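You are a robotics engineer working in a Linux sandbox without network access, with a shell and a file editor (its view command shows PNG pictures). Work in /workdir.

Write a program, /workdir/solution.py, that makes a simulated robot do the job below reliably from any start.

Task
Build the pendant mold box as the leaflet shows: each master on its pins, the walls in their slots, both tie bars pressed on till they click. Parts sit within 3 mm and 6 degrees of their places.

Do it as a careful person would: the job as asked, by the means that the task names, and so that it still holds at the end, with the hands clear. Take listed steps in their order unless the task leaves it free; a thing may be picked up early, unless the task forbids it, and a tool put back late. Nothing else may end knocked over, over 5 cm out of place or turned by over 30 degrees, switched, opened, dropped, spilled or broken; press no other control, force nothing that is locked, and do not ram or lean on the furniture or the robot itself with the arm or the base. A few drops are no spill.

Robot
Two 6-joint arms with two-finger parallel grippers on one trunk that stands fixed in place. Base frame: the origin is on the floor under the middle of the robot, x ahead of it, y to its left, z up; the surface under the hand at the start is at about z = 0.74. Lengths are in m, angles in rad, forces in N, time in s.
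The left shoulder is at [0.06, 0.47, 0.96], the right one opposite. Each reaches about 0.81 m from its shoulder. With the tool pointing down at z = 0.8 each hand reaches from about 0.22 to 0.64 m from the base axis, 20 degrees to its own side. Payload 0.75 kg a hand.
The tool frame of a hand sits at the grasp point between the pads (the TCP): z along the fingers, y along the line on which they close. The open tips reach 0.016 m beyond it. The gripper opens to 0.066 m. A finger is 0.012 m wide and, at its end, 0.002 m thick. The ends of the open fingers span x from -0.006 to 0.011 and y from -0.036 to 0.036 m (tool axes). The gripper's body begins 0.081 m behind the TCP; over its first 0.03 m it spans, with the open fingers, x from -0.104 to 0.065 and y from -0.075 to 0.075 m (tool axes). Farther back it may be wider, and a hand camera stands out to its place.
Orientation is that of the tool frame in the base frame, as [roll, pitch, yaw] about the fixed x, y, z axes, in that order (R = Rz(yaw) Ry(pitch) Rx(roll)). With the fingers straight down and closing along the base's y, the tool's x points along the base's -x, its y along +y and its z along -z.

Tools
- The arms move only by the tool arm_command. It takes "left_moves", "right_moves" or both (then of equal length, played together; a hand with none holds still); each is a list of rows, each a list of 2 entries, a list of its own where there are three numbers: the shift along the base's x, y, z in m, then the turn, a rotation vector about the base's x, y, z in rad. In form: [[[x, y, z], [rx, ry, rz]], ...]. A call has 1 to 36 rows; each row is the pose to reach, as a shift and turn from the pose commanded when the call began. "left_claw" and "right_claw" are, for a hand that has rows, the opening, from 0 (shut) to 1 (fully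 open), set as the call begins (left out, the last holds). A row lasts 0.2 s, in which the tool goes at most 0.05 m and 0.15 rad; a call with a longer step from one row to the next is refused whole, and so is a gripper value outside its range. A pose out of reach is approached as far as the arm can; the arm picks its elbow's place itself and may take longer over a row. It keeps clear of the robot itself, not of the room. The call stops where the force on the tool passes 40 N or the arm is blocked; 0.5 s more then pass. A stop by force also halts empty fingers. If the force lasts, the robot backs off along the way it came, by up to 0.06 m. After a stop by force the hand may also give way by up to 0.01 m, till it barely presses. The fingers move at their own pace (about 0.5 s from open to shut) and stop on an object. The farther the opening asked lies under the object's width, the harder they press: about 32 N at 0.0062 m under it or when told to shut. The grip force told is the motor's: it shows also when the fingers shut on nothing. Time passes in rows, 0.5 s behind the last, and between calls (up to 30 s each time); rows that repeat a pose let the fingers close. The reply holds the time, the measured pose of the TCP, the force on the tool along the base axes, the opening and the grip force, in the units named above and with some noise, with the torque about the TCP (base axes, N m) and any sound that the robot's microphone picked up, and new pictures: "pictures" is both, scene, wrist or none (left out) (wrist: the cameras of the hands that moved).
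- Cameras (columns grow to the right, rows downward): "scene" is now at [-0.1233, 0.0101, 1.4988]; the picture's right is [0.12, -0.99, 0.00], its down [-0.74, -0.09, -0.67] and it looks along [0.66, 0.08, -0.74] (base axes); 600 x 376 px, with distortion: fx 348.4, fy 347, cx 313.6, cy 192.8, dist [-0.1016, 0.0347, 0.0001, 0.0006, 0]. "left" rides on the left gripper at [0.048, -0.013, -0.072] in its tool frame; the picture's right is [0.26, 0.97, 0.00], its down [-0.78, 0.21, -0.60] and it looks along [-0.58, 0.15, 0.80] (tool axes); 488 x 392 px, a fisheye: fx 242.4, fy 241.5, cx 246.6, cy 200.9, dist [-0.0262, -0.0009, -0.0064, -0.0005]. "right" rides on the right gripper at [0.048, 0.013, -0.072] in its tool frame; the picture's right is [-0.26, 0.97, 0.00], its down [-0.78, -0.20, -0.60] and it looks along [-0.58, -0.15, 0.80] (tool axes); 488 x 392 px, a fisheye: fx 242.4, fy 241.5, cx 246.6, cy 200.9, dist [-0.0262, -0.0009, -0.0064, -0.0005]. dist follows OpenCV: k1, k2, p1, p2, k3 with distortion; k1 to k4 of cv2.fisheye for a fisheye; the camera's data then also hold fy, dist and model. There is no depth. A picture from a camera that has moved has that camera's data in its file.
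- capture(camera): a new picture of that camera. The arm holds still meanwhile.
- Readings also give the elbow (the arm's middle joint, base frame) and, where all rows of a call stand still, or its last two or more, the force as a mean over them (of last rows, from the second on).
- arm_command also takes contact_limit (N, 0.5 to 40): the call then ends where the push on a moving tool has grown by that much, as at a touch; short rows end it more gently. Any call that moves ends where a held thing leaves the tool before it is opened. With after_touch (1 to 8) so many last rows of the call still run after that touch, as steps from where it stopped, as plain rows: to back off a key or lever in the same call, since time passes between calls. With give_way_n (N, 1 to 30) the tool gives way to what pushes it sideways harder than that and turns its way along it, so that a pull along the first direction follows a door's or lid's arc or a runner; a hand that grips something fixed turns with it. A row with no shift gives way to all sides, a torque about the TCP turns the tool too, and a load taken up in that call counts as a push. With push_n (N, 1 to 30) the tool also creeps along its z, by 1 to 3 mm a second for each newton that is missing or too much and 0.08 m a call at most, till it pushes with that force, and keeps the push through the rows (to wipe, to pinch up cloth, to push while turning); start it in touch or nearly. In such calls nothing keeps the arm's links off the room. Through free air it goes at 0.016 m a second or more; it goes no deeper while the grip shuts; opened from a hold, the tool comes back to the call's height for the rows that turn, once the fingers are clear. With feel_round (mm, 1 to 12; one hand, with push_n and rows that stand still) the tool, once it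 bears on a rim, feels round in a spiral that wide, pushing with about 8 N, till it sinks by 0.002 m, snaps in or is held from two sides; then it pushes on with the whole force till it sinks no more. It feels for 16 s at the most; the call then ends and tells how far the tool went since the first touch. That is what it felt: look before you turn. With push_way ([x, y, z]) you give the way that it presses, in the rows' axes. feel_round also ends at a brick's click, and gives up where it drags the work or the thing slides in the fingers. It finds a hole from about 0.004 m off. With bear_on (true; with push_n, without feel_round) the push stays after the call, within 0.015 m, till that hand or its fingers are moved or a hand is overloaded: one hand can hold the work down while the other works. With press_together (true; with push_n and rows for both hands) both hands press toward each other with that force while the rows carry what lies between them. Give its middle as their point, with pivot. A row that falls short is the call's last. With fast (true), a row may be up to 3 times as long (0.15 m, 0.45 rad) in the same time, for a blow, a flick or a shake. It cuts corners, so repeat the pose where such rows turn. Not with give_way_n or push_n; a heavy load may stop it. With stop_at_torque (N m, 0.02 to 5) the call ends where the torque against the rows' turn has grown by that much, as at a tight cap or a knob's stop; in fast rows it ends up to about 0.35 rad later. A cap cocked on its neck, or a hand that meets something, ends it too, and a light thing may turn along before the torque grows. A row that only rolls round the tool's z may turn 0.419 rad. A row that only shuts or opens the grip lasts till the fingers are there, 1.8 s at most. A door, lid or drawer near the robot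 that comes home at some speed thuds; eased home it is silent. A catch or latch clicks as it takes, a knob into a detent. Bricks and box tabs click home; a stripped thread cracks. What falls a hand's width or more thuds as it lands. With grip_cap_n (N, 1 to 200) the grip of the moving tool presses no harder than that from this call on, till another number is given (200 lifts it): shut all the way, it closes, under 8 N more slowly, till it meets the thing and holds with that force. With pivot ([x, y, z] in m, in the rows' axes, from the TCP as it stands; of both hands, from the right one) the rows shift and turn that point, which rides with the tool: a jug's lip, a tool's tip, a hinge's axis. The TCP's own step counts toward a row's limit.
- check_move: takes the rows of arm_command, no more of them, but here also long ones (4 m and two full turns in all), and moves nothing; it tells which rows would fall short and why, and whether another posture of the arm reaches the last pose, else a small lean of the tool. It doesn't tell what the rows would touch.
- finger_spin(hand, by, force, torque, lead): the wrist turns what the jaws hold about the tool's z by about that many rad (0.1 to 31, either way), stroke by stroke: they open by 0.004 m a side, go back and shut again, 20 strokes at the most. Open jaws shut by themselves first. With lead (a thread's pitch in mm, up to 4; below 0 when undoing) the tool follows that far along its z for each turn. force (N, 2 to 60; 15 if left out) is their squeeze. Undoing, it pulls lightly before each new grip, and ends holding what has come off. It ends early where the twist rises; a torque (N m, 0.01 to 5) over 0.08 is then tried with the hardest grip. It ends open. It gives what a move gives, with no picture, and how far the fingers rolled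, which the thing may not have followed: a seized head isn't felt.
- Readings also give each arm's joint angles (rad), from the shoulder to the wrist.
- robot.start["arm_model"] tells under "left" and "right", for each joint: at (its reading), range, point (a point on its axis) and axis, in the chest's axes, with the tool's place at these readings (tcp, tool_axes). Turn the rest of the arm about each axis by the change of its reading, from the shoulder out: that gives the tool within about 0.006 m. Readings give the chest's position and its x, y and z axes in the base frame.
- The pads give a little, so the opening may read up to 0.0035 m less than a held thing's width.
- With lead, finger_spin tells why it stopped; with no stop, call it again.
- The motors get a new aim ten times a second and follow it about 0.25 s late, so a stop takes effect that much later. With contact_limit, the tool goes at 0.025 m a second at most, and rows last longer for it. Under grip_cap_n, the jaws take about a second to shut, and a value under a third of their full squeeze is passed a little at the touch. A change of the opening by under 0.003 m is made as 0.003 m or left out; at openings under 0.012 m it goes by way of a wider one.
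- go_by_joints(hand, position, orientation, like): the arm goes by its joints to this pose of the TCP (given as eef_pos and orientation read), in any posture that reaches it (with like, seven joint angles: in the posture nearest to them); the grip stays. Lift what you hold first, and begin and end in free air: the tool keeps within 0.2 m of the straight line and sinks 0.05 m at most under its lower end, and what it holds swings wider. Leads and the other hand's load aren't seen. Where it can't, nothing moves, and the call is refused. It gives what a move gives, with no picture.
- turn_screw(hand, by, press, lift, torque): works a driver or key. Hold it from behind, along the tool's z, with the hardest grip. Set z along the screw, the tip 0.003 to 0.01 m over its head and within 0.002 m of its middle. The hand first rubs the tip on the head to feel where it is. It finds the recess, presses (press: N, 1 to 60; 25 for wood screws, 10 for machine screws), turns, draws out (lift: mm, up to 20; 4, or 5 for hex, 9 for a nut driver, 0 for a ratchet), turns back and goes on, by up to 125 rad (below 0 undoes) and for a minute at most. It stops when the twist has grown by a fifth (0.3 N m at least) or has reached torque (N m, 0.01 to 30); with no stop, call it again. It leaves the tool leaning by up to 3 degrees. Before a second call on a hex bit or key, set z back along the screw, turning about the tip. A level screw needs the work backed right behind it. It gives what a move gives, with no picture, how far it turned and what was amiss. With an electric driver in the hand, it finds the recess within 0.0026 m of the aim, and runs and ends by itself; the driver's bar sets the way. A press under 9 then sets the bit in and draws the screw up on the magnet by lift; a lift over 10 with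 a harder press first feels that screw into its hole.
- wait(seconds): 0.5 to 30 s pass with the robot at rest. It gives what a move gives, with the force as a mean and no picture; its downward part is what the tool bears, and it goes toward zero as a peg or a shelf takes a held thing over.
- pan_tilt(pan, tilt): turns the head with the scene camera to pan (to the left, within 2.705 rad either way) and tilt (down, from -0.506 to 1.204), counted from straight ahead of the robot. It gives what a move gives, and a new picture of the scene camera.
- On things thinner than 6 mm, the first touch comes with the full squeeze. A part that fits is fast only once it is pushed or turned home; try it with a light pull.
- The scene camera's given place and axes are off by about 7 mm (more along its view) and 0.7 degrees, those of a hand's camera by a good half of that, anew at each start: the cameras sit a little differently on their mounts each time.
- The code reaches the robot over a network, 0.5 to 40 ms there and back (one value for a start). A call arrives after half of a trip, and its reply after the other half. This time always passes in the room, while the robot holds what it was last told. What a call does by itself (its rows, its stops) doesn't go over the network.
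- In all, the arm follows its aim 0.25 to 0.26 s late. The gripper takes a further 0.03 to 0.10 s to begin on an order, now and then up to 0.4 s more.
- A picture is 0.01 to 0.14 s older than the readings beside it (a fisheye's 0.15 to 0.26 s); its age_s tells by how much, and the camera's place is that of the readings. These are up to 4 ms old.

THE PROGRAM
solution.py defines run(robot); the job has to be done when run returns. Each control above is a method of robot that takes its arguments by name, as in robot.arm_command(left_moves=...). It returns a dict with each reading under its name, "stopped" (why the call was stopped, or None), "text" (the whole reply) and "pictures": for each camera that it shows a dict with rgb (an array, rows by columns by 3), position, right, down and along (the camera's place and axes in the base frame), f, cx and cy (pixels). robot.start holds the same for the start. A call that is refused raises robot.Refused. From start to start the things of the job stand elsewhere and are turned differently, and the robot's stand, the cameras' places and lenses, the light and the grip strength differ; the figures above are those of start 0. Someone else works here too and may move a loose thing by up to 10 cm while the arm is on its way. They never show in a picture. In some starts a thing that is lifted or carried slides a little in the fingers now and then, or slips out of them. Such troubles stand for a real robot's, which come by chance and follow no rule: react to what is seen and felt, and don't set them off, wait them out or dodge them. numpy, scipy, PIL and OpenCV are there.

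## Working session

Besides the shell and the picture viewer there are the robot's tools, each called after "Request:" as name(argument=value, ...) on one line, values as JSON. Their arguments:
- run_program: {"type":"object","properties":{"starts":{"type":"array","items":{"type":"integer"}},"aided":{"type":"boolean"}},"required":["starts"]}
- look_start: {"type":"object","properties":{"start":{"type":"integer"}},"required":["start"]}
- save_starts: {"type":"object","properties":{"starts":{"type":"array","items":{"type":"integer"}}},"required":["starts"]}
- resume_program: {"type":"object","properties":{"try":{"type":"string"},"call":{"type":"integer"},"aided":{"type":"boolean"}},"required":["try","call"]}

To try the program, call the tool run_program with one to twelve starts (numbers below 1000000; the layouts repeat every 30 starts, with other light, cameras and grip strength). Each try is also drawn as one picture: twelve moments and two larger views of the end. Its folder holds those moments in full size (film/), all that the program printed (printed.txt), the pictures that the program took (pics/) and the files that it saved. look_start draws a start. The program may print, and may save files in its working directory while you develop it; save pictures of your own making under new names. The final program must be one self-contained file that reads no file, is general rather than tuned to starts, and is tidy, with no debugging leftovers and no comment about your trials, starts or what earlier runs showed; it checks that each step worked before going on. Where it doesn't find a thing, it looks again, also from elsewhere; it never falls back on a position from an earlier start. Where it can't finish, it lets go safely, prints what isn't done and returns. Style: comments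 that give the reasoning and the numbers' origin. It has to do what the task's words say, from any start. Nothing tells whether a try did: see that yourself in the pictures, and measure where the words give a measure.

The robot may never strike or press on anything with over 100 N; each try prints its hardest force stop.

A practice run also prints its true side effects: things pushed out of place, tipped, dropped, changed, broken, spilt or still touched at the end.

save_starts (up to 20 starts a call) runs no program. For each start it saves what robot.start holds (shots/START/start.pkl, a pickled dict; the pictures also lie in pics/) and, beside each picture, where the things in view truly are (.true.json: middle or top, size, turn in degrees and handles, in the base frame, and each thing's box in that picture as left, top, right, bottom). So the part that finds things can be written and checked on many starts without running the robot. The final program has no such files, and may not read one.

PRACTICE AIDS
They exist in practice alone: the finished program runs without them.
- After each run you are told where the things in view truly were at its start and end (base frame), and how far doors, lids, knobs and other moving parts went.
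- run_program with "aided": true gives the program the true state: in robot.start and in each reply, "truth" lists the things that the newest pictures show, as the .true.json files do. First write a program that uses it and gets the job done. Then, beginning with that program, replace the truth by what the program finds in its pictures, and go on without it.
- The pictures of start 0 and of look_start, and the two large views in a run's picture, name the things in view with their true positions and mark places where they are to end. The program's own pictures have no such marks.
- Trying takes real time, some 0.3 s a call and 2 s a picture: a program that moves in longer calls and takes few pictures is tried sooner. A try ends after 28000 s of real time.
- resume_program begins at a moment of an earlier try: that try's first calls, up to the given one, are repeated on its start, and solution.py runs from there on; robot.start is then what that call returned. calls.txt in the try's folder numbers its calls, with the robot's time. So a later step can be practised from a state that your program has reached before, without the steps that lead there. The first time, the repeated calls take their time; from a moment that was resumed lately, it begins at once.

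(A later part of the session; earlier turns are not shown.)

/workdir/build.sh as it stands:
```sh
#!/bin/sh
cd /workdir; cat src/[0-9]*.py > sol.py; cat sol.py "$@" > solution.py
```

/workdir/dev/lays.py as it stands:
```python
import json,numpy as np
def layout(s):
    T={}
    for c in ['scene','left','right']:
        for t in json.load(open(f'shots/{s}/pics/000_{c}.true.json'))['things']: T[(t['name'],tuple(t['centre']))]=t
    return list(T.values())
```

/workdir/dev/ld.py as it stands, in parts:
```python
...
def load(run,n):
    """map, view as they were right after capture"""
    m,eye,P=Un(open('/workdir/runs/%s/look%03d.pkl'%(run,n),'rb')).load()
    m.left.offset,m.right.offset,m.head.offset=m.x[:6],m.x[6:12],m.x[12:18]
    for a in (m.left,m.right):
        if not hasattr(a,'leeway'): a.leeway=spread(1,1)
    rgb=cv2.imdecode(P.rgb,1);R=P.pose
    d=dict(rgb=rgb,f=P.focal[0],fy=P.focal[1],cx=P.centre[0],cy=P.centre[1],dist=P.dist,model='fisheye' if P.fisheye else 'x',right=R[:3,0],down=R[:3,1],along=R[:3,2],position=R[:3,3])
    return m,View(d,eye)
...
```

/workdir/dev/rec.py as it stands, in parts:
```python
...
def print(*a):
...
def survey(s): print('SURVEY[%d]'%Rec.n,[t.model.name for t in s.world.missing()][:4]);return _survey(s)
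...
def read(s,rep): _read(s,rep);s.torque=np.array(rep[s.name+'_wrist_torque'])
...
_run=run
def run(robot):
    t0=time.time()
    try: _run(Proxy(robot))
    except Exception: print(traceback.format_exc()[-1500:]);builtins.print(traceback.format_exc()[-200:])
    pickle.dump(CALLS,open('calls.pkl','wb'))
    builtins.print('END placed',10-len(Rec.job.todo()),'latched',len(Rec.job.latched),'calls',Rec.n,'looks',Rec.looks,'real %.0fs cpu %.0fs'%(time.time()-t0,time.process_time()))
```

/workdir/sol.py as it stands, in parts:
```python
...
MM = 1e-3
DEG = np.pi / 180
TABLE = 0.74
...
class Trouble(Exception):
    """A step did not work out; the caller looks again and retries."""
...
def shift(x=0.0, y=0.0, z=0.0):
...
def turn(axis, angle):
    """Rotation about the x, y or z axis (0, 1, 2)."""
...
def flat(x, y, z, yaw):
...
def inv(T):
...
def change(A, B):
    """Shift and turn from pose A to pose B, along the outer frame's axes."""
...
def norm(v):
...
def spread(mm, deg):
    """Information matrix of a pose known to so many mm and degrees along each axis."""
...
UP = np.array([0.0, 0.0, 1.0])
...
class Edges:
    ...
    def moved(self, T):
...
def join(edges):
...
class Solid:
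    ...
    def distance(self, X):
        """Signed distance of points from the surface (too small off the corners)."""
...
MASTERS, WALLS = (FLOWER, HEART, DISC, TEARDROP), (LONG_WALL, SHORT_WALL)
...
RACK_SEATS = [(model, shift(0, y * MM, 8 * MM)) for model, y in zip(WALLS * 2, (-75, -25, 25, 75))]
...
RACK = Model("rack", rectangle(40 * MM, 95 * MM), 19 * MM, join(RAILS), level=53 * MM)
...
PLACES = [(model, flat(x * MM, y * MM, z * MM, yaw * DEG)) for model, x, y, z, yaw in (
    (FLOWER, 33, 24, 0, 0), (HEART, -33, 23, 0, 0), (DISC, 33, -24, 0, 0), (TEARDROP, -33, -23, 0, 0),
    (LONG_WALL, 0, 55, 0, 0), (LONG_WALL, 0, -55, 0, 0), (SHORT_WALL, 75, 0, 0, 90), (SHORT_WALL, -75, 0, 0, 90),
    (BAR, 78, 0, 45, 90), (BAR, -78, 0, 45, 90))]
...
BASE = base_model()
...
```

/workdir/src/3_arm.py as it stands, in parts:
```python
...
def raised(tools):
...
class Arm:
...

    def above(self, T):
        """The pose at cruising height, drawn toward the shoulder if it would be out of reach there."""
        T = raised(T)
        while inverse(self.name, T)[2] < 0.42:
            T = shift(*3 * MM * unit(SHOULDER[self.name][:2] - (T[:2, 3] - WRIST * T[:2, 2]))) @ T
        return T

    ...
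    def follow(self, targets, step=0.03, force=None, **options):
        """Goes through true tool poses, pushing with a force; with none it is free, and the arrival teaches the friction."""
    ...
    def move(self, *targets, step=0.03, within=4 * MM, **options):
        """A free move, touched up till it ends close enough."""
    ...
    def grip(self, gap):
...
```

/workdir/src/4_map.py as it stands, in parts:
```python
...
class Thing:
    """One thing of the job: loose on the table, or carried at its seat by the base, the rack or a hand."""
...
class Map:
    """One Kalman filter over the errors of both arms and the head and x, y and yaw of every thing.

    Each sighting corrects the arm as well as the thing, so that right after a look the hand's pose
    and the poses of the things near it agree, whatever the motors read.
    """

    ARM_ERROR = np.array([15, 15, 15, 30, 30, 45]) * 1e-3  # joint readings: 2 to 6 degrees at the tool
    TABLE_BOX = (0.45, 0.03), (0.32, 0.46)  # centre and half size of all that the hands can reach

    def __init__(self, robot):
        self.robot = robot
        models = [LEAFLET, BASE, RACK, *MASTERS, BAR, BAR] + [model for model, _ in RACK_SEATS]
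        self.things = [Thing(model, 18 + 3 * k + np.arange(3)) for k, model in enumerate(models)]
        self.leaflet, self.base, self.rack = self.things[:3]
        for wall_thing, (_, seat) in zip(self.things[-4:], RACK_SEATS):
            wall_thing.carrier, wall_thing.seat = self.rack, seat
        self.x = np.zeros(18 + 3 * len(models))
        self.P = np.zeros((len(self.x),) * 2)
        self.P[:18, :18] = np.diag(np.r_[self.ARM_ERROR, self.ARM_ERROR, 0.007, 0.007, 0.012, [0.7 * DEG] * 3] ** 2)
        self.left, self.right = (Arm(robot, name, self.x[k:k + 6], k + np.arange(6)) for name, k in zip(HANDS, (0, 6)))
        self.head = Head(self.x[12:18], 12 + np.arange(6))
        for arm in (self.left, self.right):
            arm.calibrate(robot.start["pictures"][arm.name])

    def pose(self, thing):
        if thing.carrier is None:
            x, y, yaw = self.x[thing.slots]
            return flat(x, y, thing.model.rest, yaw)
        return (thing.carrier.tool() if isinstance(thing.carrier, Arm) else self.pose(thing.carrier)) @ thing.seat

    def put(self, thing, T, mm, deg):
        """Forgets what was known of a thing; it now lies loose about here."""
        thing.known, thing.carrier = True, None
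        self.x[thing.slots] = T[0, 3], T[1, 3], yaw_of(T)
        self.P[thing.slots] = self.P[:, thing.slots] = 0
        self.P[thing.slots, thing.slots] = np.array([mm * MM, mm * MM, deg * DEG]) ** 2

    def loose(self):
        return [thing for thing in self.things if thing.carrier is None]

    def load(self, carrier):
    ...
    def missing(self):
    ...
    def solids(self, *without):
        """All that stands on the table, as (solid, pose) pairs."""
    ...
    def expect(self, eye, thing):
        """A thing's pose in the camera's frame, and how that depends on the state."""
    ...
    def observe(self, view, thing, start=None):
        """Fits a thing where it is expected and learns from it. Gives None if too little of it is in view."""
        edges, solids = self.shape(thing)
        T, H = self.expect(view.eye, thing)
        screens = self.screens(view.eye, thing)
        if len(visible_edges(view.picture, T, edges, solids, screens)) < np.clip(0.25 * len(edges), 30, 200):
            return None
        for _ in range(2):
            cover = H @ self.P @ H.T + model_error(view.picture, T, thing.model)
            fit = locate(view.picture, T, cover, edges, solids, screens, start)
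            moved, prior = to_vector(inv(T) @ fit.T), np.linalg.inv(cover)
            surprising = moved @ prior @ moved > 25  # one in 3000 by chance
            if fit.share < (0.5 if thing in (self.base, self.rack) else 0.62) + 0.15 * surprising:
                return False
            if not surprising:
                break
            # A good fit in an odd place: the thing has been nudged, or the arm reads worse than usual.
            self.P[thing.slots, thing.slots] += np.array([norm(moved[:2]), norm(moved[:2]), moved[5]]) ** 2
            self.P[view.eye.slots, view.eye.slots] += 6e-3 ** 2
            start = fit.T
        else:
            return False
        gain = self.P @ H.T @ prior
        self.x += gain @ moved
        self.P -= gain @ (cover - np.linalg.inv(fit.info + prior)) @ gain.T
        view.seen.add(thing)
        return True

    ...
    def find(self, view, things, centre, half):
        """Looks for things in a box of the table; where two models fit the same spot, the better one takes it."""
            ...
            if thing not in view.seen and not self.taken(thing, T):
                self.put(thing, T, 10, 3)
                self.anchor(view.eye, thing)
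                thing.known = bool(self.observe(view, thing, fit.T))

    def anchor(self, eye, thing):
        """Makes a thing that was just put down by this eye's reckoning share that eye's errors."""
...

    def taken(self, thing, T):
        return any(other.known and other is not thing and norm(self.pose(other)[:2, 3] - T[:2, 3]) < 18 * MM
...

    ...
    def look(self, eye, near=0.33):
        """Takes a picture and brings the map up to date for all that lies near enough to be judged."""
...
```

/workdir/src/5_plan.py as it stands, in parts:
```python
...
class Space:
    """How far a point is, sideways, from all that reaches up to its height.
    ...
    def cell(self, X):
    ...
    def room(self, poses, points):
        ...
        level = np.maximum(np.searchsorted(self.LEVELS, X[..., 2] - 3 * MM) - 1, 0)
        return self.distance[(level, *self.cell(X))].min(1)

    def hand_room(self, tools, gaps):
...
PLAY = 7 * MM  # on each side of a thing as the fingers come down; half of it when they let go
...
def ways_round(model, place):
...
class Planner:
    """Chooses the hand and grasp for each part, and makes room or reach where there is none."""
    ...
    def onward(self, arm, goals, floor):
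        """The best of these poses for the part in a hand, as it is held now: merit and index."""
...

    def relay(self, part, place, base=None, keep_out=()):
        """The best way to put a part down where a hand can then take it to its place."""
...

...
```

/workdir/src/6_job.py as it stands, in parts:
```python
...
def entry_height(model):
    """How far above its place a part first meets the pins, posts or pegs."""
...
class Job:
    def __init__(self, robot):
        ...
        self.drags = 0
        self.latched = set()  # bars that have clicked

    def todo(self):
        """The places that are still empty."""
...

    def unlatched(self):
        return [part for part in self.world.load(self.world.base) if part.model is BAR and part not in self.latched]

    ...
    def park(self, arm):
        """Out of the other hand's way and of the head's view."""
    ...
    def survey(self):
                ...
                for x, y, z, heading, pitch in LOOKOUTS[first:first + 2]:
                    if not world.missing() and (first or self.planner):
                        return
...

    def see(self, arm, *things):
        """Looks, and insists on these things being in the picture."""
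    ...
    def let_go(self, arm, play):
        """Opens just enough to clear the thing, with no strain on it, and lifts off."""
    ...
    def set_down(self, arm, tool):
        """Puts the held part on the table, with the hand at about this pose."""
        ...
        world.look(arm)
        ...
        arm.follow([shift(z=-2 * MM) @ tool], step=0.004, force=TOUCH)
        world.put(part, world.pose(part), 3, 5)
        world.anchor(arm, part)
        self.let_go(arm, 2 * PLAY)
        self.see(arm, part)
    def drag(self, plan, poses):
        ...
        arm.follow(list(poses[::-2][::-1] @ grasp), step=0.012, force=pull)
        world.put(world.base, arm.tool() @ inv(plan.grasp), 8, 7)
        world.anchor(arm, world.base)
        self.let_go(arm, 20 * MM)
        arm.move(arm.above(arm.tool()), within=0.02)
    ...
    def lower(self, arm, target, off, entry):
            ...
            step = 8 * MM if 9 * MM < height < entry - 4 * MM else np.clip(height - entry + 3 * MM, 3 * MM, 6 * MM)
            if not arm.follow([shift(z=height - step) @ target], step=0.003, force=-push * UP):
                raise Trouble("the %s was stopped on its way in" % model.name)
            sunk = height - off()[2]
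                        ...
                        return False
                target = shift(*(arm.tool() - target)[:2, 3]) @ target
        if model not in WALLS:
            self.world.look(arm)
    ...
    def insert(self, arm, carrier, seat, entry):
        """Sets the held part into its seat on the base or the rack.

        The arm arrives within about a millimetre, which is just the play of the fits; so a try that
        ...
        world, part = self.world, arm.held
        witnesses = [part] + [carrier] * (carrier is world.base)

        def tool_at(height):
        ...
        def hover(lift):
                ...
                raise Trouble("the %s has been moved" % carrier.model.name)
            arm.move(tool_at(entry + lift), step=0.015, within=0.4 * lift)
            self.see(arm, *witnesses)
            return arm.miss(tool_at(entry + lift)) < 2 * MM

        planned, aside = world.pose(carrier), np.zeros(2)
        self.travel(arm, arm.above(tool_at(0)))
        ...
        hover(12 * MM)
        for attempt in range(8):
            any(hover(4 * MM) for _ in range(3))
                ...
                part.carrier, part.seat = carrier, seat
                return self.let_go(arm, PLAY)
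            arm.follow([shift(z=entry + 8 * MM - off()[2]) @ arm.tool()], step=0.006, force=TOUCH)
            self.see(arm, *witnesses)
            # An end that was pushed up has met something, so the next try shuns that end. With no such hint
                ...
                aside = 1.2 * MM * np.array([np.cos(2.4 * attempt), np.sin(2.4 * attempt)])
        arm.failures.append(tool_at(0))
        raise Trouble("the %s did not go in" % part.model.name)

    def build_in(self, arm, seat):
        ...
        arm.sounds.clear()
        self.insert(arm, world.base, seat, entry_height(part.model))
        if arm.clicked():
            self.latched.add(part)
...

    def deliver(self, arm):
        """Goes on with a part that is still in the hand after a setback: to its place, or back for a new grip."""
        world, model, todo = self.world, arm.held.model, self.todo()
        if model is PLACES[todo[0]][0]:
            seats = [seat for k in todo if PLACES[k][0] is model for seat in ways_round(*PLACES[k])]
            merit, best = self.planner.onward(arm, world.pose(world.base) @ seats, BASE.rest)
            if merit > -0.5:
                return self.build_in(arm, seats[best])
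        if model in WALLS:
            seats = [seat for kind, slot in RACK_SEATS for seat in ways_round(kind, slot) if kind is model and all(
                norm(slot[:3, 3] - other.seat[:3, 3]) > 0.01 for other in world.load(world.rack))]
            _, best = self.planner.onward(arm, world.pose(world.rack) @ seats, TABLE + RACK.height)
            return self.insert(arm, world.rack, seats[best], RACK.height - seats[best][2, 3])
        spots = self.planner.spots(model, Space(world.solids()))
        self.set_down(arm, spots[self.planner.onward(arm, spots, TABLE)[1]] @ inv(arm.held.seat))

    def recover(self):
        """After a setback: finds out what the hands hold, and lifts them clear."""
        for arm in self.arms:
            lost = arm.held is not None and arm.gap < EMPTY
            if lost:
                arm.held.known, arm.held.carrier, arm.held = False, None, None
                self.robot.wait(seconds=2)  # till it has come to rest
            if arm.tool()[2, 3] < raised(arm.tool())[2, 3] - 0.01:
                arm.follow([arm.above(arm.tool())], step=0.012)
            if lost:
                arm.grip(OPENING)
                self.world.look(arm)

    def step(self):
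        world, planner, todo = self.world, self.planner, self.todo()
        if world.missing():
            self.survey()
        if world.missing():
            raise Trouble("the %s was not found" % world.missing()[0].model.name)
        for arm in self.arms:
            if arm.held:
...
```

```bash
cd /workdir && python3 - <<'E'
def sub(s,a,b):
    assert s.count(a)==1,(s.count(a),a)
    return s.replace(a,b)
s=open('src/4_map.py').read()
s=sub(s,'''    """One Kalman filter over the errors of both arms and the head and x, y and yaw of every thing.
''','''    """One Kalman filter over the errors of both arms and the head and the pose of every thing.
''')
s=sub(s,"Thing(model, 18 + 3 * k + np.arange(3))","Thing(model, 18 + 6 * k + np.arange(6))")
s=sub(s,"np.zeros(18 + 3 * len(models))","np.zeros(18 + 6 * len(models))")
s=sub(s,'''            x, y, yaw = self.x[thing.slots]
            return flat(x, y, thing.model.rest, yaw)
''','''            x, y, z, roll, pitch, yaw = self.x[thing.slots]
            return flat(x, y, z, yaw) @ turn(1, pitch) @ turn(0, roll)
''')
old=s[s.index("    def put(self"):s.index("    def loose(self")]
s=s.replace(old,'''    def put(self, eye, thing, T, mm, deg, askew=False):
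        """Forgets what was known of a thing: by this eye's reckoning it now lies loose about here.

        Unless it is askew it rests flat on the table, which fixes its height, roll and pitch.
        """
        thing.known, thing.carrier = True, None
        free = np.array([1, 1, askew, askew, askew, 1], bool)
        self.x[thing.slots] = np.where(free, np.r_[T[:3, 3], Rotation.from_matrix(T[:3, :3]).as_euler("xyz")],
                                       (0, 0, thing.model.rest, 0, 0, 0))
        self.P[thing.slots] = self.P[:, thing.slots] = 0
        self.P[thing.slots, thing.slots] = free / np.diag(spread(mm, deg))
        # It shares that eye's errors.
        H, share = self.expect(eye, thing)[1], np.eye(len(self.x))
        share[np.ix_(thing.slots[free], eye.slots)] = -np.linalg.pinv(H[:, thing.slots[free]]) @ H[:, eye.slots]
        self.P = share @ self.P @ share.T

''')
s=sub(s,"self.P[thing.slots, thing.slots] += np.array([norm(moved[:2]), norm(moved[:2]), moved[5]]) ** 2","self.P[thing.slots, thing.slots] += np.array([norm(moved[:2]), norm(moved[:2]), 0, 0, 0, moved[5]]) ** 2")
s=sub(s,'''                self.put(thing, T, 10, 3)
                self.anchor(view.eye, thing)
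''','''                self.put(view.eye, thing, T, 10, 3)
''')
old=s[s.index("    def anchor(self"):s.index("    def taken(self")]
s=s.replace(old,'')
open('src/4_map.py','w').write(s)

s=open('src/6_job.py').read()
s=sub(s,'''        world.put(part, world.pose(part), 3, 5)
        world.anchor(arm, part)
''','''        world.put(arm, part, world.pose(part), 3, 5)
''')
s=sub(s,'''        world.put(world.base, arm.tool() @ inv(plan.grasp), 8, 7)
        world.anchor(arm, world.base)
''','''        world.put(arm, world.base, arm.tool() @ inv(plan.grasp), 8, 7)
''')
s=sub(s,'''            if not arm.follow([shift(z=height - step) @ target], step=0.003, force=-push * UP):
''','''            target[2, 3] = arm.tool()[2, 3] - step
            if not arm.follow([target], step=0.003, force=-push * UP):
''')
s=sub(s,"                target = shift(*(arm.tool() - target)[:2, 3]) @ target\n","                target[:2, 3] = arm.tool()[:2, 3]\n")
s=sub(s,'''        """Sets the held part into its seat on the base or the rack.
''','''        """Sets the held part into its seat on the base or the rack; tells whether it went in.
''')
s=sub(s,"        witnesses = [part] + [carrier] * (carrier is world.base)\n","")
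s=s.replace("self.see(arm, *witnesses)","self.see(arm, part, carrier)")
s=sub(s,'''            arm.move(tool_at(entry + lift), step=0.015, within=0.4 * lift)
''','''            if norm(change(gripped, part.seat)[3:]) > 8 * DEG:  # the hand may not have room like that
                raise Trouble("the %s has swung in the fingers" % part.model.name)
            arm.move(tool_at(entry + lift), step=0.015, within=0.4 * lift)
''')
s=sub(s,"planned, aside = world.pose(carrier), np.zeros(2)","planned, gripped, aside = world.pose(carrier), part.seat, np.zeros(2)")
s=sub(s,"for attempt in range(8):","for attempt in range(6):")
s=sub(s,'''                return self.let_go(arm, PLAY)
            arm.follow([shift(z=entry''','''                self.let_go(arm, PLAY)
                return True
            arm.follow([shift(z=entry''')
s=sub(s,'''        arm.failures.append(tool_at(0))
        raise Trouble("the %s did not go in" % part.model.name)
''','''        arm.failures.append(tool_at(0))
        return False
''')
s=sub(s,'''        self.insert(arm, world.base, seat, entry_height(part.model))
''','''        if not self.insert(arm, world.base, seat, entry_height(part.model)):
            self.put_aside(arm)
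            raise Trouble("the %s did not go in" % part.model.name)
''')
old=s[s.index("    def deliver(self"):s.index("    def recover(self")]
s=s.replace(old,'''    def deliver(self, arm):
        """Goes on with a part that is still in the hand after a setback: to its place, or back for a new grip."""
        world, part, todo = self.world, arm.held, self.todo()
        if part not in world.look(arm).seen:
            # Either the background misleads, or the part dangles by a corner; bare table tells which.
            tool = self.planner.free_spot(arm)
            arm.move(arm.above(arm.tool(), 0.08), arm.above(tool, 0.08), step=0.015, within=0.02)
            if part not in world.look(arm).seen:
                return self.set_down(arm, tool)
        if part.model is PLACES[todo[0]][0]:
            seats = [seat for k in todo if PLACES[k][0] is part.model for seat in ways_round(*PLACES[k])]
            merit, best = self.planner.onward(arm, world.pose(world.base) @ seats, BASE.rest)
            if merit > -0.5:
                return self.build_in(arm, seats[best])
        self.put_aside(arm)

    def put_aside(self, arm):
        """Frees the hand: a wall goes back into the rack, any other part on the table."""
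        world, model = self.world, arm.held.model
        if model not in WALLS:
            return self.set_down(arm, self.planner.free_spot(arm))
        seats = [seat for _, slot in RACK_SEATS for seat in ways_round(model, slot)
                 if all(norm(slot[:3, 3] - other.seat[:3, 3]) > 0.01 for other in world.load(world.rack))]
        _, best = self.planner.onward(arm, world.pose(world.rack) @ seats, TABLE + RACK.height)
        if not self.insert(arm, world.rack, seats[best], RACK.height - seats[best][2, 3]):
            raise Trouble("the %s did not go back into the rack" % model.name)

''')
old=s[s.index("def run(robot):"):]
s=s.replace(old,'''    def attempt(self, action):
        """Runs an action, after clearing up behind the last one if that failed; gives what went wrong, if anything."""
        try:
            if self.shaken:
                self.recover()
            self.shaken = False
            action()
        except (Trouble, self.robot.Refused) as trouble:
            self.shaken = True
            return trouble

    def left_to_do(self):
        return (["the %s is not in its place" % PLACES[k][0].name for k in self.todo()]
                + ["a tie bar has not clicked"] * len(self.unlatched()))

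    def withdraw(self):
        """Sets down what a hand may still hold, and takes both hands well clear."""
        for arm in self.arms:
            if arm.held:
                self.set_down(arm, self.planner.free_spot(arm))
            self.park(arm)


def run(robot):
    job, trouble, fruitless, least = Job(robot), None, 0, np.inf
    # A part takes up to four steps when all goes well; twelve without one more part in place are given up.
    while job.left_to_do() and fruitless < 12:
        trouble = job.attempt(job.step) or trouble
        done = len(job.todo()) + len(job.left_to_do())
        fruitless, least = (fruitless + 1) * (done >= least), min(done, least)
    any(job.attempt(job.withdraw) is None for _ in range(3))
    if job.left_to_do():
        print("Not done: %s. The last trouble: %s." % ("; ".join(job.left_to_do()), trouble))
''')
s=sub(s,'''        self.latched = set()  # bars that have clicked
''','''        self.latched = set()  # bars that have clicked
        self.shaken = False  # whether the last step broke off
''')
s=sub(s,'''        world, planner, todo = self.world, self.planner, self.todo()
        if world.missing():
            self.survey()
        if world.missing():
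            raise Trouble("the %s was not found" % world.missing()[0].model.name)
''','''        world, todo = self.world, self.todo()
        if world.missing() or not self.planner:
            self.survey()
        if world.missing():
            raise Trouble("the %s was not found" % world.missing()[0].model.name)
        planner = self.planner = self.planner or Planner(world)
''')
open('src/6_job.py','w').write(s)

s=open('src/5_plan.py').read()
s=sub(s,'''    def relay(self''','''    def free_spot(self, arm):
        """A pose of the hand that puts what it holds on bare table nearby."""
        spots = self.spots(arm.held.model, Space(self.world.solids()))
        return spots[self.onward(arm, spots, TABLE)[1]] @ inv(arm.held.seat)

    def relay(self''')
s=sub(s,"        return self.distance[(level, *self.cell(X))].min(1)\n","        return (self.distance[(level, *self.cell(X))] * (X[..., 2] > TABLE - MM)).min(1)\n")
open('src/5_plan.py','w').write(s)

s=open('src/3_arm.py').read()
s=sub(s,'''    def above(self, T):
        """The pose at cruising height, drawn toward the shoulder if it would be out of reach there."""
        T = raised(T)
''','''    def above(self, T, more=0.0):
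        """The pose at cruising height or more, drawn toward the shoulder if it would be out of reach there."""
        T = shift(z=more) @ raised(T)
''')
open('src/3_arm.py','w').write(s)

s=open('dev/ld.py').read()
s=sub(s,"    m.left.offset,","""    if len(m.things[0].slots)==3:
        keep=np.r_[np.arange(18),np.concatenate([18+6*k+np.array([0,1,5]) for k in range(13)])]
        x=np.zeros(96);x[keep]=m.x;Pn=np.zeros((96,96));Pn[np.ix_(keep,keep)]=m.P;m.x,m.P=x,Pn
        for k,t in enumerate(m.things): t.slots=18+6*k+np.arange(6);x[t.slots[2]]=t.model.rest
    m.left.offset,""")
open('dev/ld.py','w').write(s)
E
./build.sh dev/rec.py; cat dev/t14.py; grep -n "room(" src/*.py | grep -v "def " | cut -c1-170
```

```text
import sys,pickle,time;sys.path.insert(0,'.');sys.path.insert(0,'dev')
from sol import *
from lays import layout
import json,glob
Arm.calibrate=lambda *a:None
class R: pass
def world(s):
    r=R();r.start=pickle.load(open(f'shots/{s}/start.pkl','rb'));m=Map(r);L=layout(s);used=[]
    for t in m.loose():
        key={'base':'box base'}.get(t.model.name,t.model.name)
        c=[l for l in L if l['name'].endswith(key) and l not in used]
        if not c:
            if t is not m.leaflet: print('no truth',key);continue
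            far=max(apply(flat(*l['centre'][:2],0,0),[[0.11 if 'base' in l['name'] else .06,0,0]])[0,0] for l in L if -.23<l['centre'][1]<.23)
            m.put(t,flat(far+.015,0,TABLE,-np.pi/2),1,1);continue
        l=c[0];used.append(l);yaw=[v for k,v in l.items() if 'turn' in k or 'yaw' in k][0]*DEG+(np.pi/2 if t.model is BAR else 0)
        m.put(t,flat(*l['centre'][:2],0,yaw)@shift(y=-.0965 if t is m.leaflet else 0),1,1)
    return m
def sim(s):
    m=world(s);pl=Planner(m);out=[];t0=time.time();todo=list(range(10));over=lambda:pl.overreach(todo)(m.pose(m.base)[None])[0];out.append('over %.0f'%(over()*1000))
    placeof=lambda part:[p for k,p in PLACES if k is part.model][0]
    for d in range(3):
        if over()<=.004*d: break
        for n in range(6):
            plan,poses,struck=pl.drag(todo,2+d)
            if not struck: break
            ko=[(BASE.solids[0],T) for T in poses[::2]]+[(sd,plan.goal) for sd in BASE.solids]+[(prism(rectangle(.115,.095),-PLATE,0),plan.goal)]
            r=pl.relay(struck[0],placeof(struck[0]),plan.goal,ko);out.append('move %s %s %.1f'%(struck[0].model.name[:5],r.arm.name[0],r.merit));m.put(r.part,r.goal,1,1)
        m.put(m.base,plan.goal,1,1);out.append('DRAG %s %dcm %.0f° m%.1f over %.0f'%(plan.arm.name[0],len(poses)-1,wrap(yaw_of(plan.goal)-yaw_of(poses[0]))/DEG,plan.merit,over()*1000))
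    for k in range(10):
        model=PLACES[k][0]
        for n in range(4):
            parts=[t for t in m.things if t.model is model and t.carrier is not m.base]
            ks=[j for j in todo if PLACES[j][0] is model]
            plan,j=min(((best_of(pl.direct(a,p,PLACES[j][1]) for p in parts for a in pl.arms),j) for j in ks),key=lambda e:e[0].merit)
            if plan.merit>.3 or model in WALLS: break
            r=best_of(pl.relay(p,PLACES[j][1]) for p in parts);out.append('%s>%.1f'%(r.arm.name[0],r.merit));m.put(r.part,r.goal,1,1)
        todo.remove(j);out.append('%s/%s %.1f'%(model.name[:2],plan.arm.name[0],plan.merit));plan.part.carrier,plan.part.seat=m.base,plan.goal
    print(s,'%.0fs'%(time.time()-t0),' '.join(out),flush=True)
if __name__=='__main__':
    for s in sys.argv[1:]: sim(int(s))
src/5_plan.py:51:        return np.concatenate([self.room(tools[k:k + 4000], self.HAND + self.OPENS * gaps[k:k + 4000, None, None])
src/5_plan.py:122:    room[able] = space.hand_room(tools[able], gaps[able])
src/5_plan.py:124:    room[near] = np.minimum(room[near], platform_room(tools[near], gaps[near]) - 11 * MM + least)
src/5_plan.py:162:            self.roomy.append(np.array([space.hand_room(base @ goal @ grasps.tools, grasps.widths + PLAY) > 4 * MM
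src/5_plan.py:178:            room = space.hand_room(tools, arm.gap)
src/5_plan.py:180:                room = np.minimum(room, space.room(tools @ arm.held.seat, contour(arm.held.model.outline, -8 * MM).point))
src/5_plan.py:233:        return spots[space.room(spots, rim) > 16 * MM]
src/5_plan.py:316:            room = fixed.room(poses, rim)
```

```bash
cd /workdir && python3 - <<'E'
import re
s=open('dev/t14.py').read()
s=s.replace("m.put(","m.put(m.left,")
open('dev/t14.py','w').write(s)
s=open('src/6_job.py').read()
a='''        if world.missing() or not self.planner:
            self.survey()
        if world.missing():
            raise Trouble("the %s was not found" % world.missing()[0].model.name)
'''
b='''        if self.wanted():
            self.survey()
        if self.wanted():
            raise Trouble("the %s was not found" % self.wanted()[0].model.name)
'''
assert a in s
s=s.replace(a,b)
s=s.replace('''    def unlatched(self):''','''    def wanted(self):
        return [thing for thing in self.world.missing() if thing is not self.world.leaflet]

    def unlatched(self):''')
s=s.replace("if not world.missing() and (first or self.planner):","if not self.wanted() and (first or self.planner):")
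open('src/6_job.py','w').write(s)
E
./build.sh dev/rec.py; python3 dev/t14.py 3 19 | cut -c1-250
```

```text
3 17s over 123 move heart r 9.6 DRAG r 20cm -48° m-0.8 over -1 fl/r 3.9 he/r 3.9 di/r 3.8 te/r 2.2 lo/l 3.9 lo/l 4.0 sh/l 3.3 sh/l 4.0 ti/r 3.5 ti/r 3.3
19 12s over 27 DRAG l 7cm -1° m0.0 over 3 fl/r 3.0 he/r 3.6 di/l 3.5 te/r 3.0 lo/l 3.7 lo/l 3.5 sh/r 1.8 sh/l 4.0 ti/r 3.1 ti/r 3.3
```

Request:
run_program(starts=[25,27,41,100,101,102,103,104,105,106,107,108])

```text
start 25: the program ran to its end; ended at 767 s after 405 calls; force stops 0; side effects: none; picture: runs/021_start25/film.png
truly, at the start (base frame, m): mold box base middle [0.432, -0.042, 0.776], turned 91.0 degrees; heart master middle [0.253, 0.117, 0.746], turned -28.0 degrees; flower master middle [0.274, -0.09, 0.746], turned -12.0 degrees; teardrop master middle [0.247, -0.266, 0.746], turned -1.0 degrees; disc master middle [0.386, -0.319, 0.746], turned -65.0 degrees; long mold wall middle [0.321, 0.215, 0.77], turned -102.0 degrees; short mold wall middle [0.37, 0.204, 0.77], turned -102.0 degrees; long mold wall middle [0.419, 0.194, 0.77], turned -102.0 degrees; short mold wall middle [0.468, 0.184, 0.77], turned -102.0 degrees; tie bar middle [0.559, -0.244, 0.747], turned -139.0 degrees; tie bar middle [0.355, -0.24, 0.747], turned 86.0 degrees; wall rack middle [0.395, 0.199, 0.749], turned -102.0 degrees
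truly, at the end (base frame, m): mold box base middle [0.414, 0.007, 0.776], turned 80.0 degrees; heart master middle [0.386, -0.021, 0.762], turned 83.0 degrees; flower master middle [0.396, 0.044, 0.762], turned -99.0 degrees; teardrop master middle [0.432, -0.029, 0.762], turned 80.0 degrees; disc master middle [0.443, 0.036, 0.762], turned 81.0 degrees; long mold wall middle [0.468, -0.002, 0.778], turned 81.0 degrees; short mold wall middle [0.426, 0.081, 0.778], turned 170.0 degrees; long mold wall middle [0.36, 0.016, 0.778], turned 80.0 degrees; short mold wall middle [0.401, -0.067, 0.778], turned -10.0 degrees; tie bar middle [0.401, -0.07, 0.808], turned -100.0 degrees; tie bar middle [0.427, 0.084, 0.808], turned -100.0 degrees; wall rack middle [0.389, 0.201, 0.749], turned -102.0 degrees
END placed 10 latched 2 calls 405 looks 107 real 1398s cpu 127s

start 27: the program ran to its end; ended at 774 s after 430 calls; force stops 0; side effects: none; picture: runs/021_start27/film.png
truly, at the start (base frame, m): mold box base middle [0.427, 0.053, 0.776], turned 165.0 degrees; heart master middle [0.319, -0.095, 0.746], turned 58.0 degrees; flower master middle [0.498, -0.164, 0.746], turned 81.0 degrees; teardrop master middle [0.233, -0.265, 0.746], turned 40.0 degrees; disc master middle [0.226, -0.149, 0.746], turned -107.0 degrees; long mold wall middle [0.243, 0.238, 0.77], turned -69.0 degrees; short mold wall middle [0.29, 0.257, 0.77], turned -69.0 degrees; long mold wall middle [0.336, 0.275, 0.77], turned -69.0 degrees; short mold wall middle [0.383, 0.293, 0.77], turned -69.0 degrees; tie bar middle [0.376, -0.158, 0.747], turned -180.0 degrees; tie bar middle [0.249, 0.07, 0.747], turned -15.0 degrees; wall rack middle [0.313, 0.266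, 0.749], turned -69.0 degrees; pendant mold box leaflet middle [0.739, -0.081, 0.873], turned -83.0 degrees
truly, at the end (base frame, m): mold box base middle [0.406, 0.077, 0.776], turned 165.0 degrees; heart master middle [0.432, 0.046, 0.762], turned 165.0 degrees; flower master middle [0.368, 0.063, 0.762], turned 165.0 degrees; teardrop master middle [0.444, 0.091, 0.762], turned 165.0 degrees; disc master middle [0.381, 0.109, 0.762], turned 165.0 degrees; long mold wall middle [0.421, 0.13, 0.778], turned -15.0 degrees; short mold wall middle [0.334, 0.097, 0.778], turned -105.0 degrees; long mold wall middle [0.392, 0.024, 0.778], turned 165.0 degrees; short mold wall middle [0.479, 0.058, 0.778], turned 75.0 degrees; tie bar middle [0.331, 0.098, 0.808], turned -15.0 degrees; tie bar middle [0.481, 0.057, 0.808], turned -15.0 degrees; wall rack middle [0.312, 0.266, 0.749], turned -69.0 degrees
END placed 10 latched 2 calls 430 looks 116 real 1408s cpu 123s

start 41: the program ran to its end; ended at 703 s after 385 calls; force stops 0; side effects: none; picture: runs/021_start41/film.png
truly, at the start (base frame, m): mold box base middle [0.41, 0.018, 0.776], turned 92.0 degrees; heart master middle [0.275, -0.194, 0.746], turned -176.0 degrees; flower master middle [0.269, -0.068, 0.746], turned 177.0 degrees; teardrop master middle [0.532, -0.191, 0.746], turned 58.0 degrees; disc master middle [0.534, -0.079, 0.746], turned 124.0 degrees; long mold wall middle [0.284, 0.181, 0.77], turned -68.0 degrees; short mold wall middle [0.33, 0.2, 0.77], turned -68.0 degrees; long mold wall middle [0.376, 0.218, 0.77], turned -68.0 degrees; short mold wall middle [0.423, 0.237, 0.77], turned -68.0 degrees; tie bar middle [0.329, -0.31, 0.747], turned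 -88.0 degrees; tie bar middle [0.443, -0.172, 0.747], turned -4.0 degrees; wall rack middle [0.353, 0.209, 0.749], turned -68.0 degrees
truly, at the end (base frame, m): mold box base middle [0.421, 0.028, 0.776], turned 82.0 degrees; heart master middle [0.394, -0.001, 0.762], turned 82.0 degrees; flower master middle [0.401, 0.064, 0.762], turned -97.0 degrees; teardrop master middle [0.439, -0.007, 0.762], turned 82.0 degrees; disc master middle [0.449, 0.058, 0.762], turned 82.0 degrees; long mold wall middle [0.475, 0.021, 0.778], turned 82.0 degrees; short mold wall middle [0.431, 0.103, 0.778], turned 173.0 degrees; long mold wall middle [0.366, 0.035, 0.778], turned 82.0 degrees; short mold wall middle [0.411, -0.046, 0.778], turned 172.0 degrees; tie bar middle [0.431, 0.106, 0.808], turned 83.0 degrees; tie bar middle [0.41, -0.049, 0.808], turned 82.0 degrees; wall rack middle [0.352, 0.209, 0.749], turned -68.0 degrees
END placed 10 latched 2 calls 385 looks 102 real 1333s cpu 114s

start 100: the program ran to its end; ended at 929 s after 482 calls; force stops 0; side effects: none; picture: runs/021_start100/film.png
truly, at the start (base frame, m): mold box base middle [0.469, -0.059, 0.776], turned 33.0 degrees; heart master middle [0.196, -0.318, 0.746], turned -75.0 degrees; flower master middle [0.292, 0.05, 0.745], turned 164.0 degrees; teardrop master middle [0.239, -0.121, 0.746], turned -145.0 degrees; disc master middle [0.23, 0.009, 0.746], turned 162.0 degrees; long mold wall middle [0.244, 0.202, 0.77], turned -108.0 degrees; short mold wall middle [0.291, 0.186, 0.77], turned -108.0 degrees; long mold wall middle [0.339, 0.171, 0.77], turned -108.0 degrees; short mold wall middle [0.386, 0.155, 0.77], turned -108.0 degrees; tie bar middle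 [0.344, -0.267, 0.747], turned -118.0 degrees; tie bar middle [0.504, -0.253, 0.747], turned -41.0 degrees; wall rack middle [0.315, 0.178, 0.749], turned -108.0 degrees
truly, at the end (base frame, m): mold box base middle [0.496, 0.029, 0.776], turned 31.0 degrees; heart master middle [0.456, 0.031, 0.762], turned 31.0 degrees; flower master middle [0.512, 0.066, 0.762], turned -148.0 degrees; teardrop master middle [0.479, -0.008, 0.762], turned 31.0 degrees; disc master middle [0.536, 0.025, 0.762], turned -148.0 degrees; long mold wall middle [0.467, 0.075, 0.778], turned -149.0 degrees; short mold wall middle [0.431, -0.01, 0.778], turned 122.0 degrees; long mold wall middle [0.524, -0.018, 0.778], turned -149.0 degrees; short mold wall middle [0.56, 0.068, 0.778], turned 122.0 degrees; tie bar middle [0.562, 0.069, 0.808], turned -149.0 degrees; tie bar middle [0.429, -0.012, 0.808], turned -149.0 degrees; wall rack middle [0.312, 0.18, 0.749], turned -108.0 degrees
END placed 10 latched 2 calls 482 looks 125 real 1563s cpu 146s

start 101: the program ran to its end; ended at 795 s after 446 calls; force stops 0; side effects: none; picture: runs/021_start101/film.png
truly, at the start (base frame, m): mold box base middle [0.41, 0.018, 0.776], turned 92.0 degrees; heart master middle [0.275, -0.194, 0.746], turned -176.0 degrees; flower master middle [0.269, -0.068, 0.746], turned 177.0 degrees; teardrop master middle [0.532, -0.191, 0.746], turned 58.0 degrees; disc master middle [0.534, -0.079, 0.746], turned 124.0 degrees; long mold wall middle [0.284, 0.181, 0.77], turned -68.0 degrees; short mold wall middle [0.33, 0.2, 0.77], turned -68.0 degrees; long mold wall middle [0.376, 0.218, 0.77], turned -68.0 degrees; short mold wall middle [0.423, 0.237, 0.77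], turned -68.0 degrees; tie bar middle [0.329, -0.31, 0.747], turned -88.0 degrees; tie bar middle [0.443, -0.172, 0.747], turned -4.0 degrees; wall rack middle [0.353, 0.209, 0.749], turned -68.0 degrees; pendant mold box leaflet middle [0.729, 0.001, 0.873], turned -88.0 degrees
truly, at the end (base frame, m): mold box base middle [0.411, 0.028, 0.776], turned 86.0 degrees; heart master middle [0.386, -0.002, 0.762], turned 86.0 degrees; flower master middle [0.39, 0.063, 0.762], turned -94.0 degrees; teardrop master middle [0.432, -0.006, 0.762], turned 86.0 degrees; disc master middle [0.438, 0.06, 0.762], turned 85.0 degrees; long mold wall middle [0.467, 0.024, 0.778], turned 86.0 degrees; short mold wall middle [0.417, 0.103, 0.778], turned 176.0 degrees; long mold wall middle [0.357, 0.032, 0.778], turned -94.0 degrees; short mold wall middle [0.405, -0.046, 0.778], turned 176.0 degrees; tie bar middle [0.417, 0.106, 0.808], turned -94.0 degrees; tie bar middle [0.406, -0.049, 0.808], turned 86.0 degrees; wall rack middle [0.351, 0.209, 0.749], turned -68.0 degrees
END placed 10 latched 2 calls 446 looks 119 real 1405s cpu 111s

start 102: the program ran to its end; ended at 769 s after 411 calls; force stops 0; side effects: none; picture: runs/021_start102/film.png
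truly, at the start (base frame, m): mold box base middle [0.423, 0.103, 0.776], turned -111.0 degrees; heart master middle [0.422, -0.236, 0.746], turned -112.0 degrees; flower master middle [0.503, -0.201, 0.746], turned -35.0 degrees; teardrop master middle [0.344, -0.102, 0.746], turned 96.0 degrees; disc master middle [0.421, -0.156, 0.746], turned -102.0 degrees; long mold wall middle [0.302, 0.336, 0.77], turned -98.0 degrees; short mold wall middle [0.351, 0.329, 0.77], turned -98.0 degrees; long mold wall middle [0.401, 0.322, 0.77], turned -98.0 degrees; short mold wall middle [0.45, 0.315, 0.77], turned -98.0 degrees; tie bar middle [0.572, -0.13, 0.747], turned -76.0 degrees; tie bar middle [0.461, -0.061, 0.747], turned 89.0 degrees; wall rack middle [0.376, 0.325, 0.749], turned -98.0 degrees; pendant mold box leaflet middle [0.679, 0.161, 0.873], turned -94.0 degrees
truly, at the end (base frame, m): mold box base middle [0.423, 0.103, 0.776], turned -111.0 degrees; heart master middle [0.456, 0.125, 0.762], turned -111.0 degrees; flower master middle [0.433, 0.064, 0.762], turned -111.0 degrees; teardrop master middle [0.413, 0.142, 0.762], turned -111.0 degrees; disc master middle [0.389, 0.081, 0.762], turned 69.0 degrees; long mold wall middle [0.372, 0.122, 0.778], turned -111.0 degrees; short mold wall middle [0.45, 0.173, 0.778], turned 159.0 degrees; long mold wall middle [0.474, 0.083, 0.778], turned 69.0 degrees; short mold wall middle [0.396, 0.032, 0.778], turned 159.0 degrees; tie bar middle [0.451, 0.176, 0.808], turned 69.0 degrees; tie bar middle [0.394, 0.03, 0.808], turned 69.0 degrees; wall rack middle [0.373, 0.326, 0.749], turned -98.0 degrees
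END placed 10 latched 2 calls 411 looks 108 real 1341s cpu 103s

start 103: the program ran to its end; ended at 778 s after 411 calls; force stops 0; side effects: none; picture: runs/021_start103/film.png
truly, at the start (base frame, m): mold box base middle [0.528, 0.101, 0.776], turned 67.0 degrees; heart master middle [0.294, 0.016, 0.746], turned 103.0 degrees; flower master middle [0.583, -0.146, 0.745], turned 141.0 degrees; teardrop master middle [0.306, -0.089, 0.746], turned 23.0 degrees; disc master middle [0.366, 0.025, 0.746], turned 103.0 degrees; long mold wall middle [0.303, 0.322, 0.77], turned -96.0 degrees; short mold wall middle [0.353, 0.317, 0.77], turned -96.0 degrees; long mold wall middle [0.403, 0.312, 0.77], turned -96.0 degrees; short mold wall middle [0.452, 0.306, 0.77], turned -96.0 degrees; tie bar middle [0.578, -0.074, 0.747], turned 101.0 degrees; tie bar middle [0.374, -0.208, 0.747], turned 104.0 degrees; wall rack middle [0.378, 0.314, 0.749], turned -96.0 degrees; pendant mold box leaflet middle [0.777, 0.023, 0.873], turned -85.0 degrees
truly, at the end (base frame, m): mold box base middle [0.484, 0.124, 0.776], turned 86.0 degrees; heart master middle [0.459, 0.093, 0.762], turned 86.0 degrees; flower master middle [0.463, 0.159, 0.762], turned 86.0 degrees; teardrop master middle [0.505, 0.09, 0.762], turned 86.0 degrees; disc master middle [0.511, 0.156, 0.762], turned 86.0 degrees; long mold wall middle [0.43, 0.128, 0.778], turned 86.0 degrees; short mold wall middle [0.49, 0.199, 0.778], turned 176.0 degrees; long mold wall middle [0.539, 0.12, 0.778], turned 86.0 degrees; short mold wall middle [0.479, 0.05, 0.778], turned 176.0 degrees; tie bar middle [0.49, 0.202, 0.808], turned -94.0 degrees; tie bar middle [0.479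, 0.047, 0.808], turned -94.0 degrees; wall rack middle [0.372, 0.315, 0.749], turned -96.0 degrees
END placed 10 latched 2 calls 411 looks 114 real 1408s cpu 125s

start 104: the program ran to its end; ended at 639 s after 351 calls; force stops 0; side effects: none; picture: runs/021_start104/film.png
truly, at the start (base frame, m): mold box base middle [0.515, 0.111, 0.776], turned 105.0 degrees; heart master middle [0.354, 0.229, 0.746], turned -93.0 degrees; flower master middle [0.256, 0.186, 0.745], turned -164.0 degrees; teardrop master middle [0.345, 0.075, 0.746], turned -15.0 degrees; disc master middle [0.249, 0.057, 0.746], turned -162.0 degrees; long mold wall middle [0.267, 0.31, 0.77], turned -68.0 degrees; short mold wall middle [0.314, 0.329, 0.77], turned -68.0 degrees; long mold wall middle [0.36, 0.348, 0.77], turned -68.0 degrees; short mold wall middle [0.406, 0.367, 0.77], turned -68.0 degrees; tie bar middle [0.399, -0.117, 0.747], turned -1.0 degrees; tie bar middle [0.569, -0.1, 0.747], turned 179.0 degrees; wall rack middle [0.337, 0.339, 0.749], turned -68.0 degrees
truly, at the end (base frame, m): mold box base middle [0.495, 0.14, 0.776], turned 98.0 degrees; heart master middle [0.477, 0.104, 0.762], turned 98.0 degrees; flower master middle [0.466, 0.169, 0.762], turned 98.0 degrees; teardrop master middle [0.523, 0.111, 0.762], turned 98.0 degrees; disc master middle [0.514, 0.176, 0.762], turned 97.0 degrees; long mold wall middle [0.441, 0.132, 0.778], turned 98.0 degrees; short mold wall middle [0.485, 0.214, 0.778], turned -172.0 degrees; long mold wall middle [0.549, 0.147, 0.778], turned 98.0 degrees; short mold wall middle [0.506, 0.066, 0.778], turned -172.0 degrees; tie bar middle [0.506, 0.063, 0.808], turned 98.0 degrees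; tie bar middle [0.484, 0.217, 0.808], turned -82.0 degrees; wall rack middle [0.336, 0.339, 0.749], turned -68.0 degrees
END placed 10 latched 2 calls 351 looks 100 real 1222s cpu 108s

start 105: the program ran to its end; ended at 741 s after 418 calls; force stops 0; side effects: none; picture: runs/021_start105/film.png
truly, at the start (base frame, m): mold box base middle [0.511, 0.092, 0.776], turned -67.0 degrees; heart master middle [0.256, -0.024, 0.746], turned -147.0 degrees; flower master middle [0.378, -0.239, 0.746], turned 122.0 degrees; teardrop master middle [0.291, -0.086, 0.746], turned 8.0 degrees; disc master middle [0.354, -0.009, 0.746], turned 79.0 degrees; long mold wall middle [0.353, 0.307, 0.77], turned -81.0 degrees; short mold wall middle [0.402, 0.314, 0.77], turned -81.0 degrees; long mold wall middle [0.452, 0.322, 0.77], turned -81.0 degrees; short mold wall middle [0.501, 0.33, 0.77], turned -81.0 degrees; tie bar middle [0.408, -0.123, 0.747], turned -5.0 degrees; tie bar middle [0.518, -0.143, 0.747], turned -119.0 degrees; wall rack middle [0.427, 0.318, 0.749], turned -81.0 degrees; pendant mold box leaflet middle [0.791, 0.145, 0.873], turned -104.0 degrees
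truly, at the end (base frame, m): mold box base middle [0.485, 0.131, 0.776], turned -80.0 degrees; heart master middle [0.502, 0.167, 0.762], turned -81.0 degrees; flower master middle [0.514, 0.102, 0.762], turned 100.0 degrees; teardrop master middle [0.457, 0.159, 0.762], turned -80.0 degrees; disc master middle [0.467, 0.094, 0.762], turned 100.0 degrees; long mold wall middle [0.539, 0.14, 0.778], turned 100.0 degrees; short mold wall middle [0.498, 0.057, 0.778], turned -170.0 degrees; long mold wall middle [0.431, 0.121, 0.778], turned -80.0 degrees; short mold wall middle [0.473, 0.204, 0.778], turned 10.0 degrees; tie bar middle [0.472, 0.208, 0.808], turned -80.0 degrees; tie bar middle [0.498, 0.054, 0.808], turned -80.0 degrees; wall rack middle [0.424, 0.318, 0.749], turned -81.0 degrees
END placed 10 latched 2 calls 418 looks 115 real 1330s cpu 94s

start 106: the program ran to its end; ended at 1012 s after 382 calls; force stops 0; side effects: none; picture: runs/021_start106/film.png
truly, at the start (base frame, m): mold box base middle [0.347, 0.072, 0.776], turned 179.0 degrees; heart master middle [0.197, 0.178, 0.746], turned 90.0 degrees; flower master middle [0.383, -0.166, 0.746], turned 161.0 degrees; teardrop master middle [0.232, -0.053, 0.746], turned -110.0 degrees; disc master middle [0.246, -0.167, 0.746], turned 56.0 degrees; long mold wall middle [0.309, 0.238, 0.77], turned -87.0 degrees; short mold wall middle [0.359, 0.241, 0.77], turned -87.0 degrees; long mold wall middle [0.409, 0.243, 0.77], turned -87.0 degrees; short mold wall middle [0.459, 0.246, 0.77], turned -87.0 degrees; tie bar middle [0.493, -0.195, 0.747], turned -149.0 degrees; tie bar middle [0.506, 0.09, 0.747], turned -150.0 degrees; wall rack middle [0.384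, 0.242, 0.749], turned -87.0 degrees; pendant mold box leaflet middle [0.71, 0.041, 0.873], turned -85.0 degrees
truly, at the end (base frame, m): mold box base middle [0.347, 0.072, 0.776], turned 179.0 degrees; heart master middle [0.378, 0.054, 0.766], turned -179.0 degrees; flower master middle [0.314, 0.049, 0.762], turned 180.0 degrees; teardrop master middle [0.232, -0.053, 0.746], turned -110.0 degrees; disc master middle [0.246, -0.167, 0.746], turned 56.0 degrees; long mold wall middle [0.309, 0.238, 0.77], turned -87.0 degrees; short mold wall middle [0.359, 0.241, 0.77], turned -87.0 degrees; long mold wall middle [0.409, 0.243, 0.77], turned -87.0 degrees; short mold wall middle [0.459, 0.246, 0.77], turned -87.0 degrees; tie bar middle [0.493, -0.195, 0.747], turned -149.0 degrees; tie bar middle [0.506, 0.09, 0.747], turned -150.0 degrees; wall rack middle [0.384, 0.242, 0.749], turned -87.0 degrees
END placed 1 latched 0 calls 382 looks 145 real 1450s cpu 157s

start 107: the program ran to its end; ended at 757 s after 413 calls; force stops 0; side effects: none; picture: runs/021_start107/film.png
truly, at the start (base frame, m): mold box base middle [0.507, 0.021, 0.776], turned -143.0 degrees; heart master middle [0.368, -0.234, 0.746], turned -94.0 degrees; flower master middle [0.569, -0.143, 0.746], turned -85.0 degrees; teardrop master middle [0.64, -0.172, 0.746], turned -44.0 degrees; disc master middle [0.31, -0.217, 0.746], turned 149.0 degrees; long mold wall middle [0.305, 0.204, 0.77], turned -74.0 degrees; short mold wall middle [0.353, 0.218, 0.77], turned -74.0 degrees; long mold wall middle [0.401, 0.231, 0.77], turned -74.0 degrees; short mold wall middle [0.449, 0.245, 0.77], turned -74.0 degrees; tie bar middle [0.266, 0.05, 0.747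], turned 148.0 degrees; tie bar middle [0.595, -0.276, 0.747], turned 93.0 degrees; wall rack middle [0.377, 0.224, 0.749], turned -74.0 degrees
truly, at the end (base frame, m): mold box base middle [0.467, 0.063, 0.776], turned -168.0 degrees; heart master middle [0.504, 0.047, 0.762], turned -170.0 degrees; flower master middle [0.439, 0.033, 0.762], turned 13.0 degrees; teardrop master middle [0.494, 0.092, 0.762], turned -169.0 degrees; disc master middle [0.429, 0.08, 0.762], turned 12.0 degrees; long mold wall middle [0.456, 0.117, 0.778], turned -168.0 degrees; short mold wall middle [0.393, 0.048, 0.778], turned -78.0 degrees; long mold wall middle [0.478, 0.009, 0.778], turned -168.0 degrees; short mold wall middle [0.54, 0.078, 0.778], turned 102.0 degrees; tie bar middle [0.39, 0.047, 0.808], turned -168.0 degrees; tie bar middle [0.543, 0.079, 0.808], turned -168.0 degrees; wall rack middle [0.377, 0.224, 0.749], turned -74.0 degrees
END placed 10 latched 2 calls 413 looks 107 real 1364s cpu 118s

start 108: the program ran to its end; ended at 775 s after 407 calls; force stops 0; side effects: none; picture: runs/021_start108/film.png
truly, at the start (base frame, m): mold box base middle [0.469, -0.032, 0.776], turned 90.0 degrees; heart master middle [0.356, -0.312, 0.746], turned -70.0 degrees; flower master middle [0.458, -0.275, 0.746], turned -159.0 degrees; teardrop master middle [0.271, -0.164, 0.746], turned 54.0 degrees; disc master middle [0.311, -0.098, 0.746], turned 77.0 degrees; long mold wall middle [0.289, 0.174, 0.77], turned -103.0 degrees; short mold wall middle [0.337, 0.163, 0.77], turned -103.0 degrees; long mold wall middle [0.386, 0.151, 0.77], turned -103.0 degrees; short mold wall middle [0.434, 0.139, 0.77], turned -103.0 degrees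; tie bar middle [0.483, -0.205, 0.747], turned 101.0 degrees; tie bar middle [0.221, -0.281, 0.747], turned 143.0 degrees; wall rack middle [0.362, 0.157, 0.749], turned -103.0 degrees; pendant mold box leaflet middle [0.738, 0.001, 0.873], turned -104.0 degrees
truly, at the end (base frame, m): mold box base middle [0.469, -0.032, 0.776], turned 90.0 degrees; heart master middle [0.446, -0.064, 0.762], turned 90.0 degrees; flower master middle [0.446, 0.002, 0.762], turned 90.0 degrees; teardrop master middle [0.493, -0.065, 0.762], turned 90.0 degrees; disc master middle [0.494, 0.001, 0.762], turned 90.0 degrees; long mold wall middle [0.524, -0.032, 0.778], turned -90.0 degrees; short mold wall middle [0.469, -0.107, 0.778], turned 179.0 degrees; long mold wall middle [0.415, -0.032, 0.778], turned 90.0 degrees; short mold wall middle [0.47, 0.043, 0.778], turned 180.0 degrees; tie bar middle [0.469, -0.11, 0.808], turned -90.0 degrees; tie bar middle [0.47, 0.046, 0.808], turned -90.0 degrees; wall rack middle [0.357, 0.158, 0.749], turned -103.0 degrees
END placed 10 latched 2 calls 407 looks 110 real 1411s cpu 147s
```

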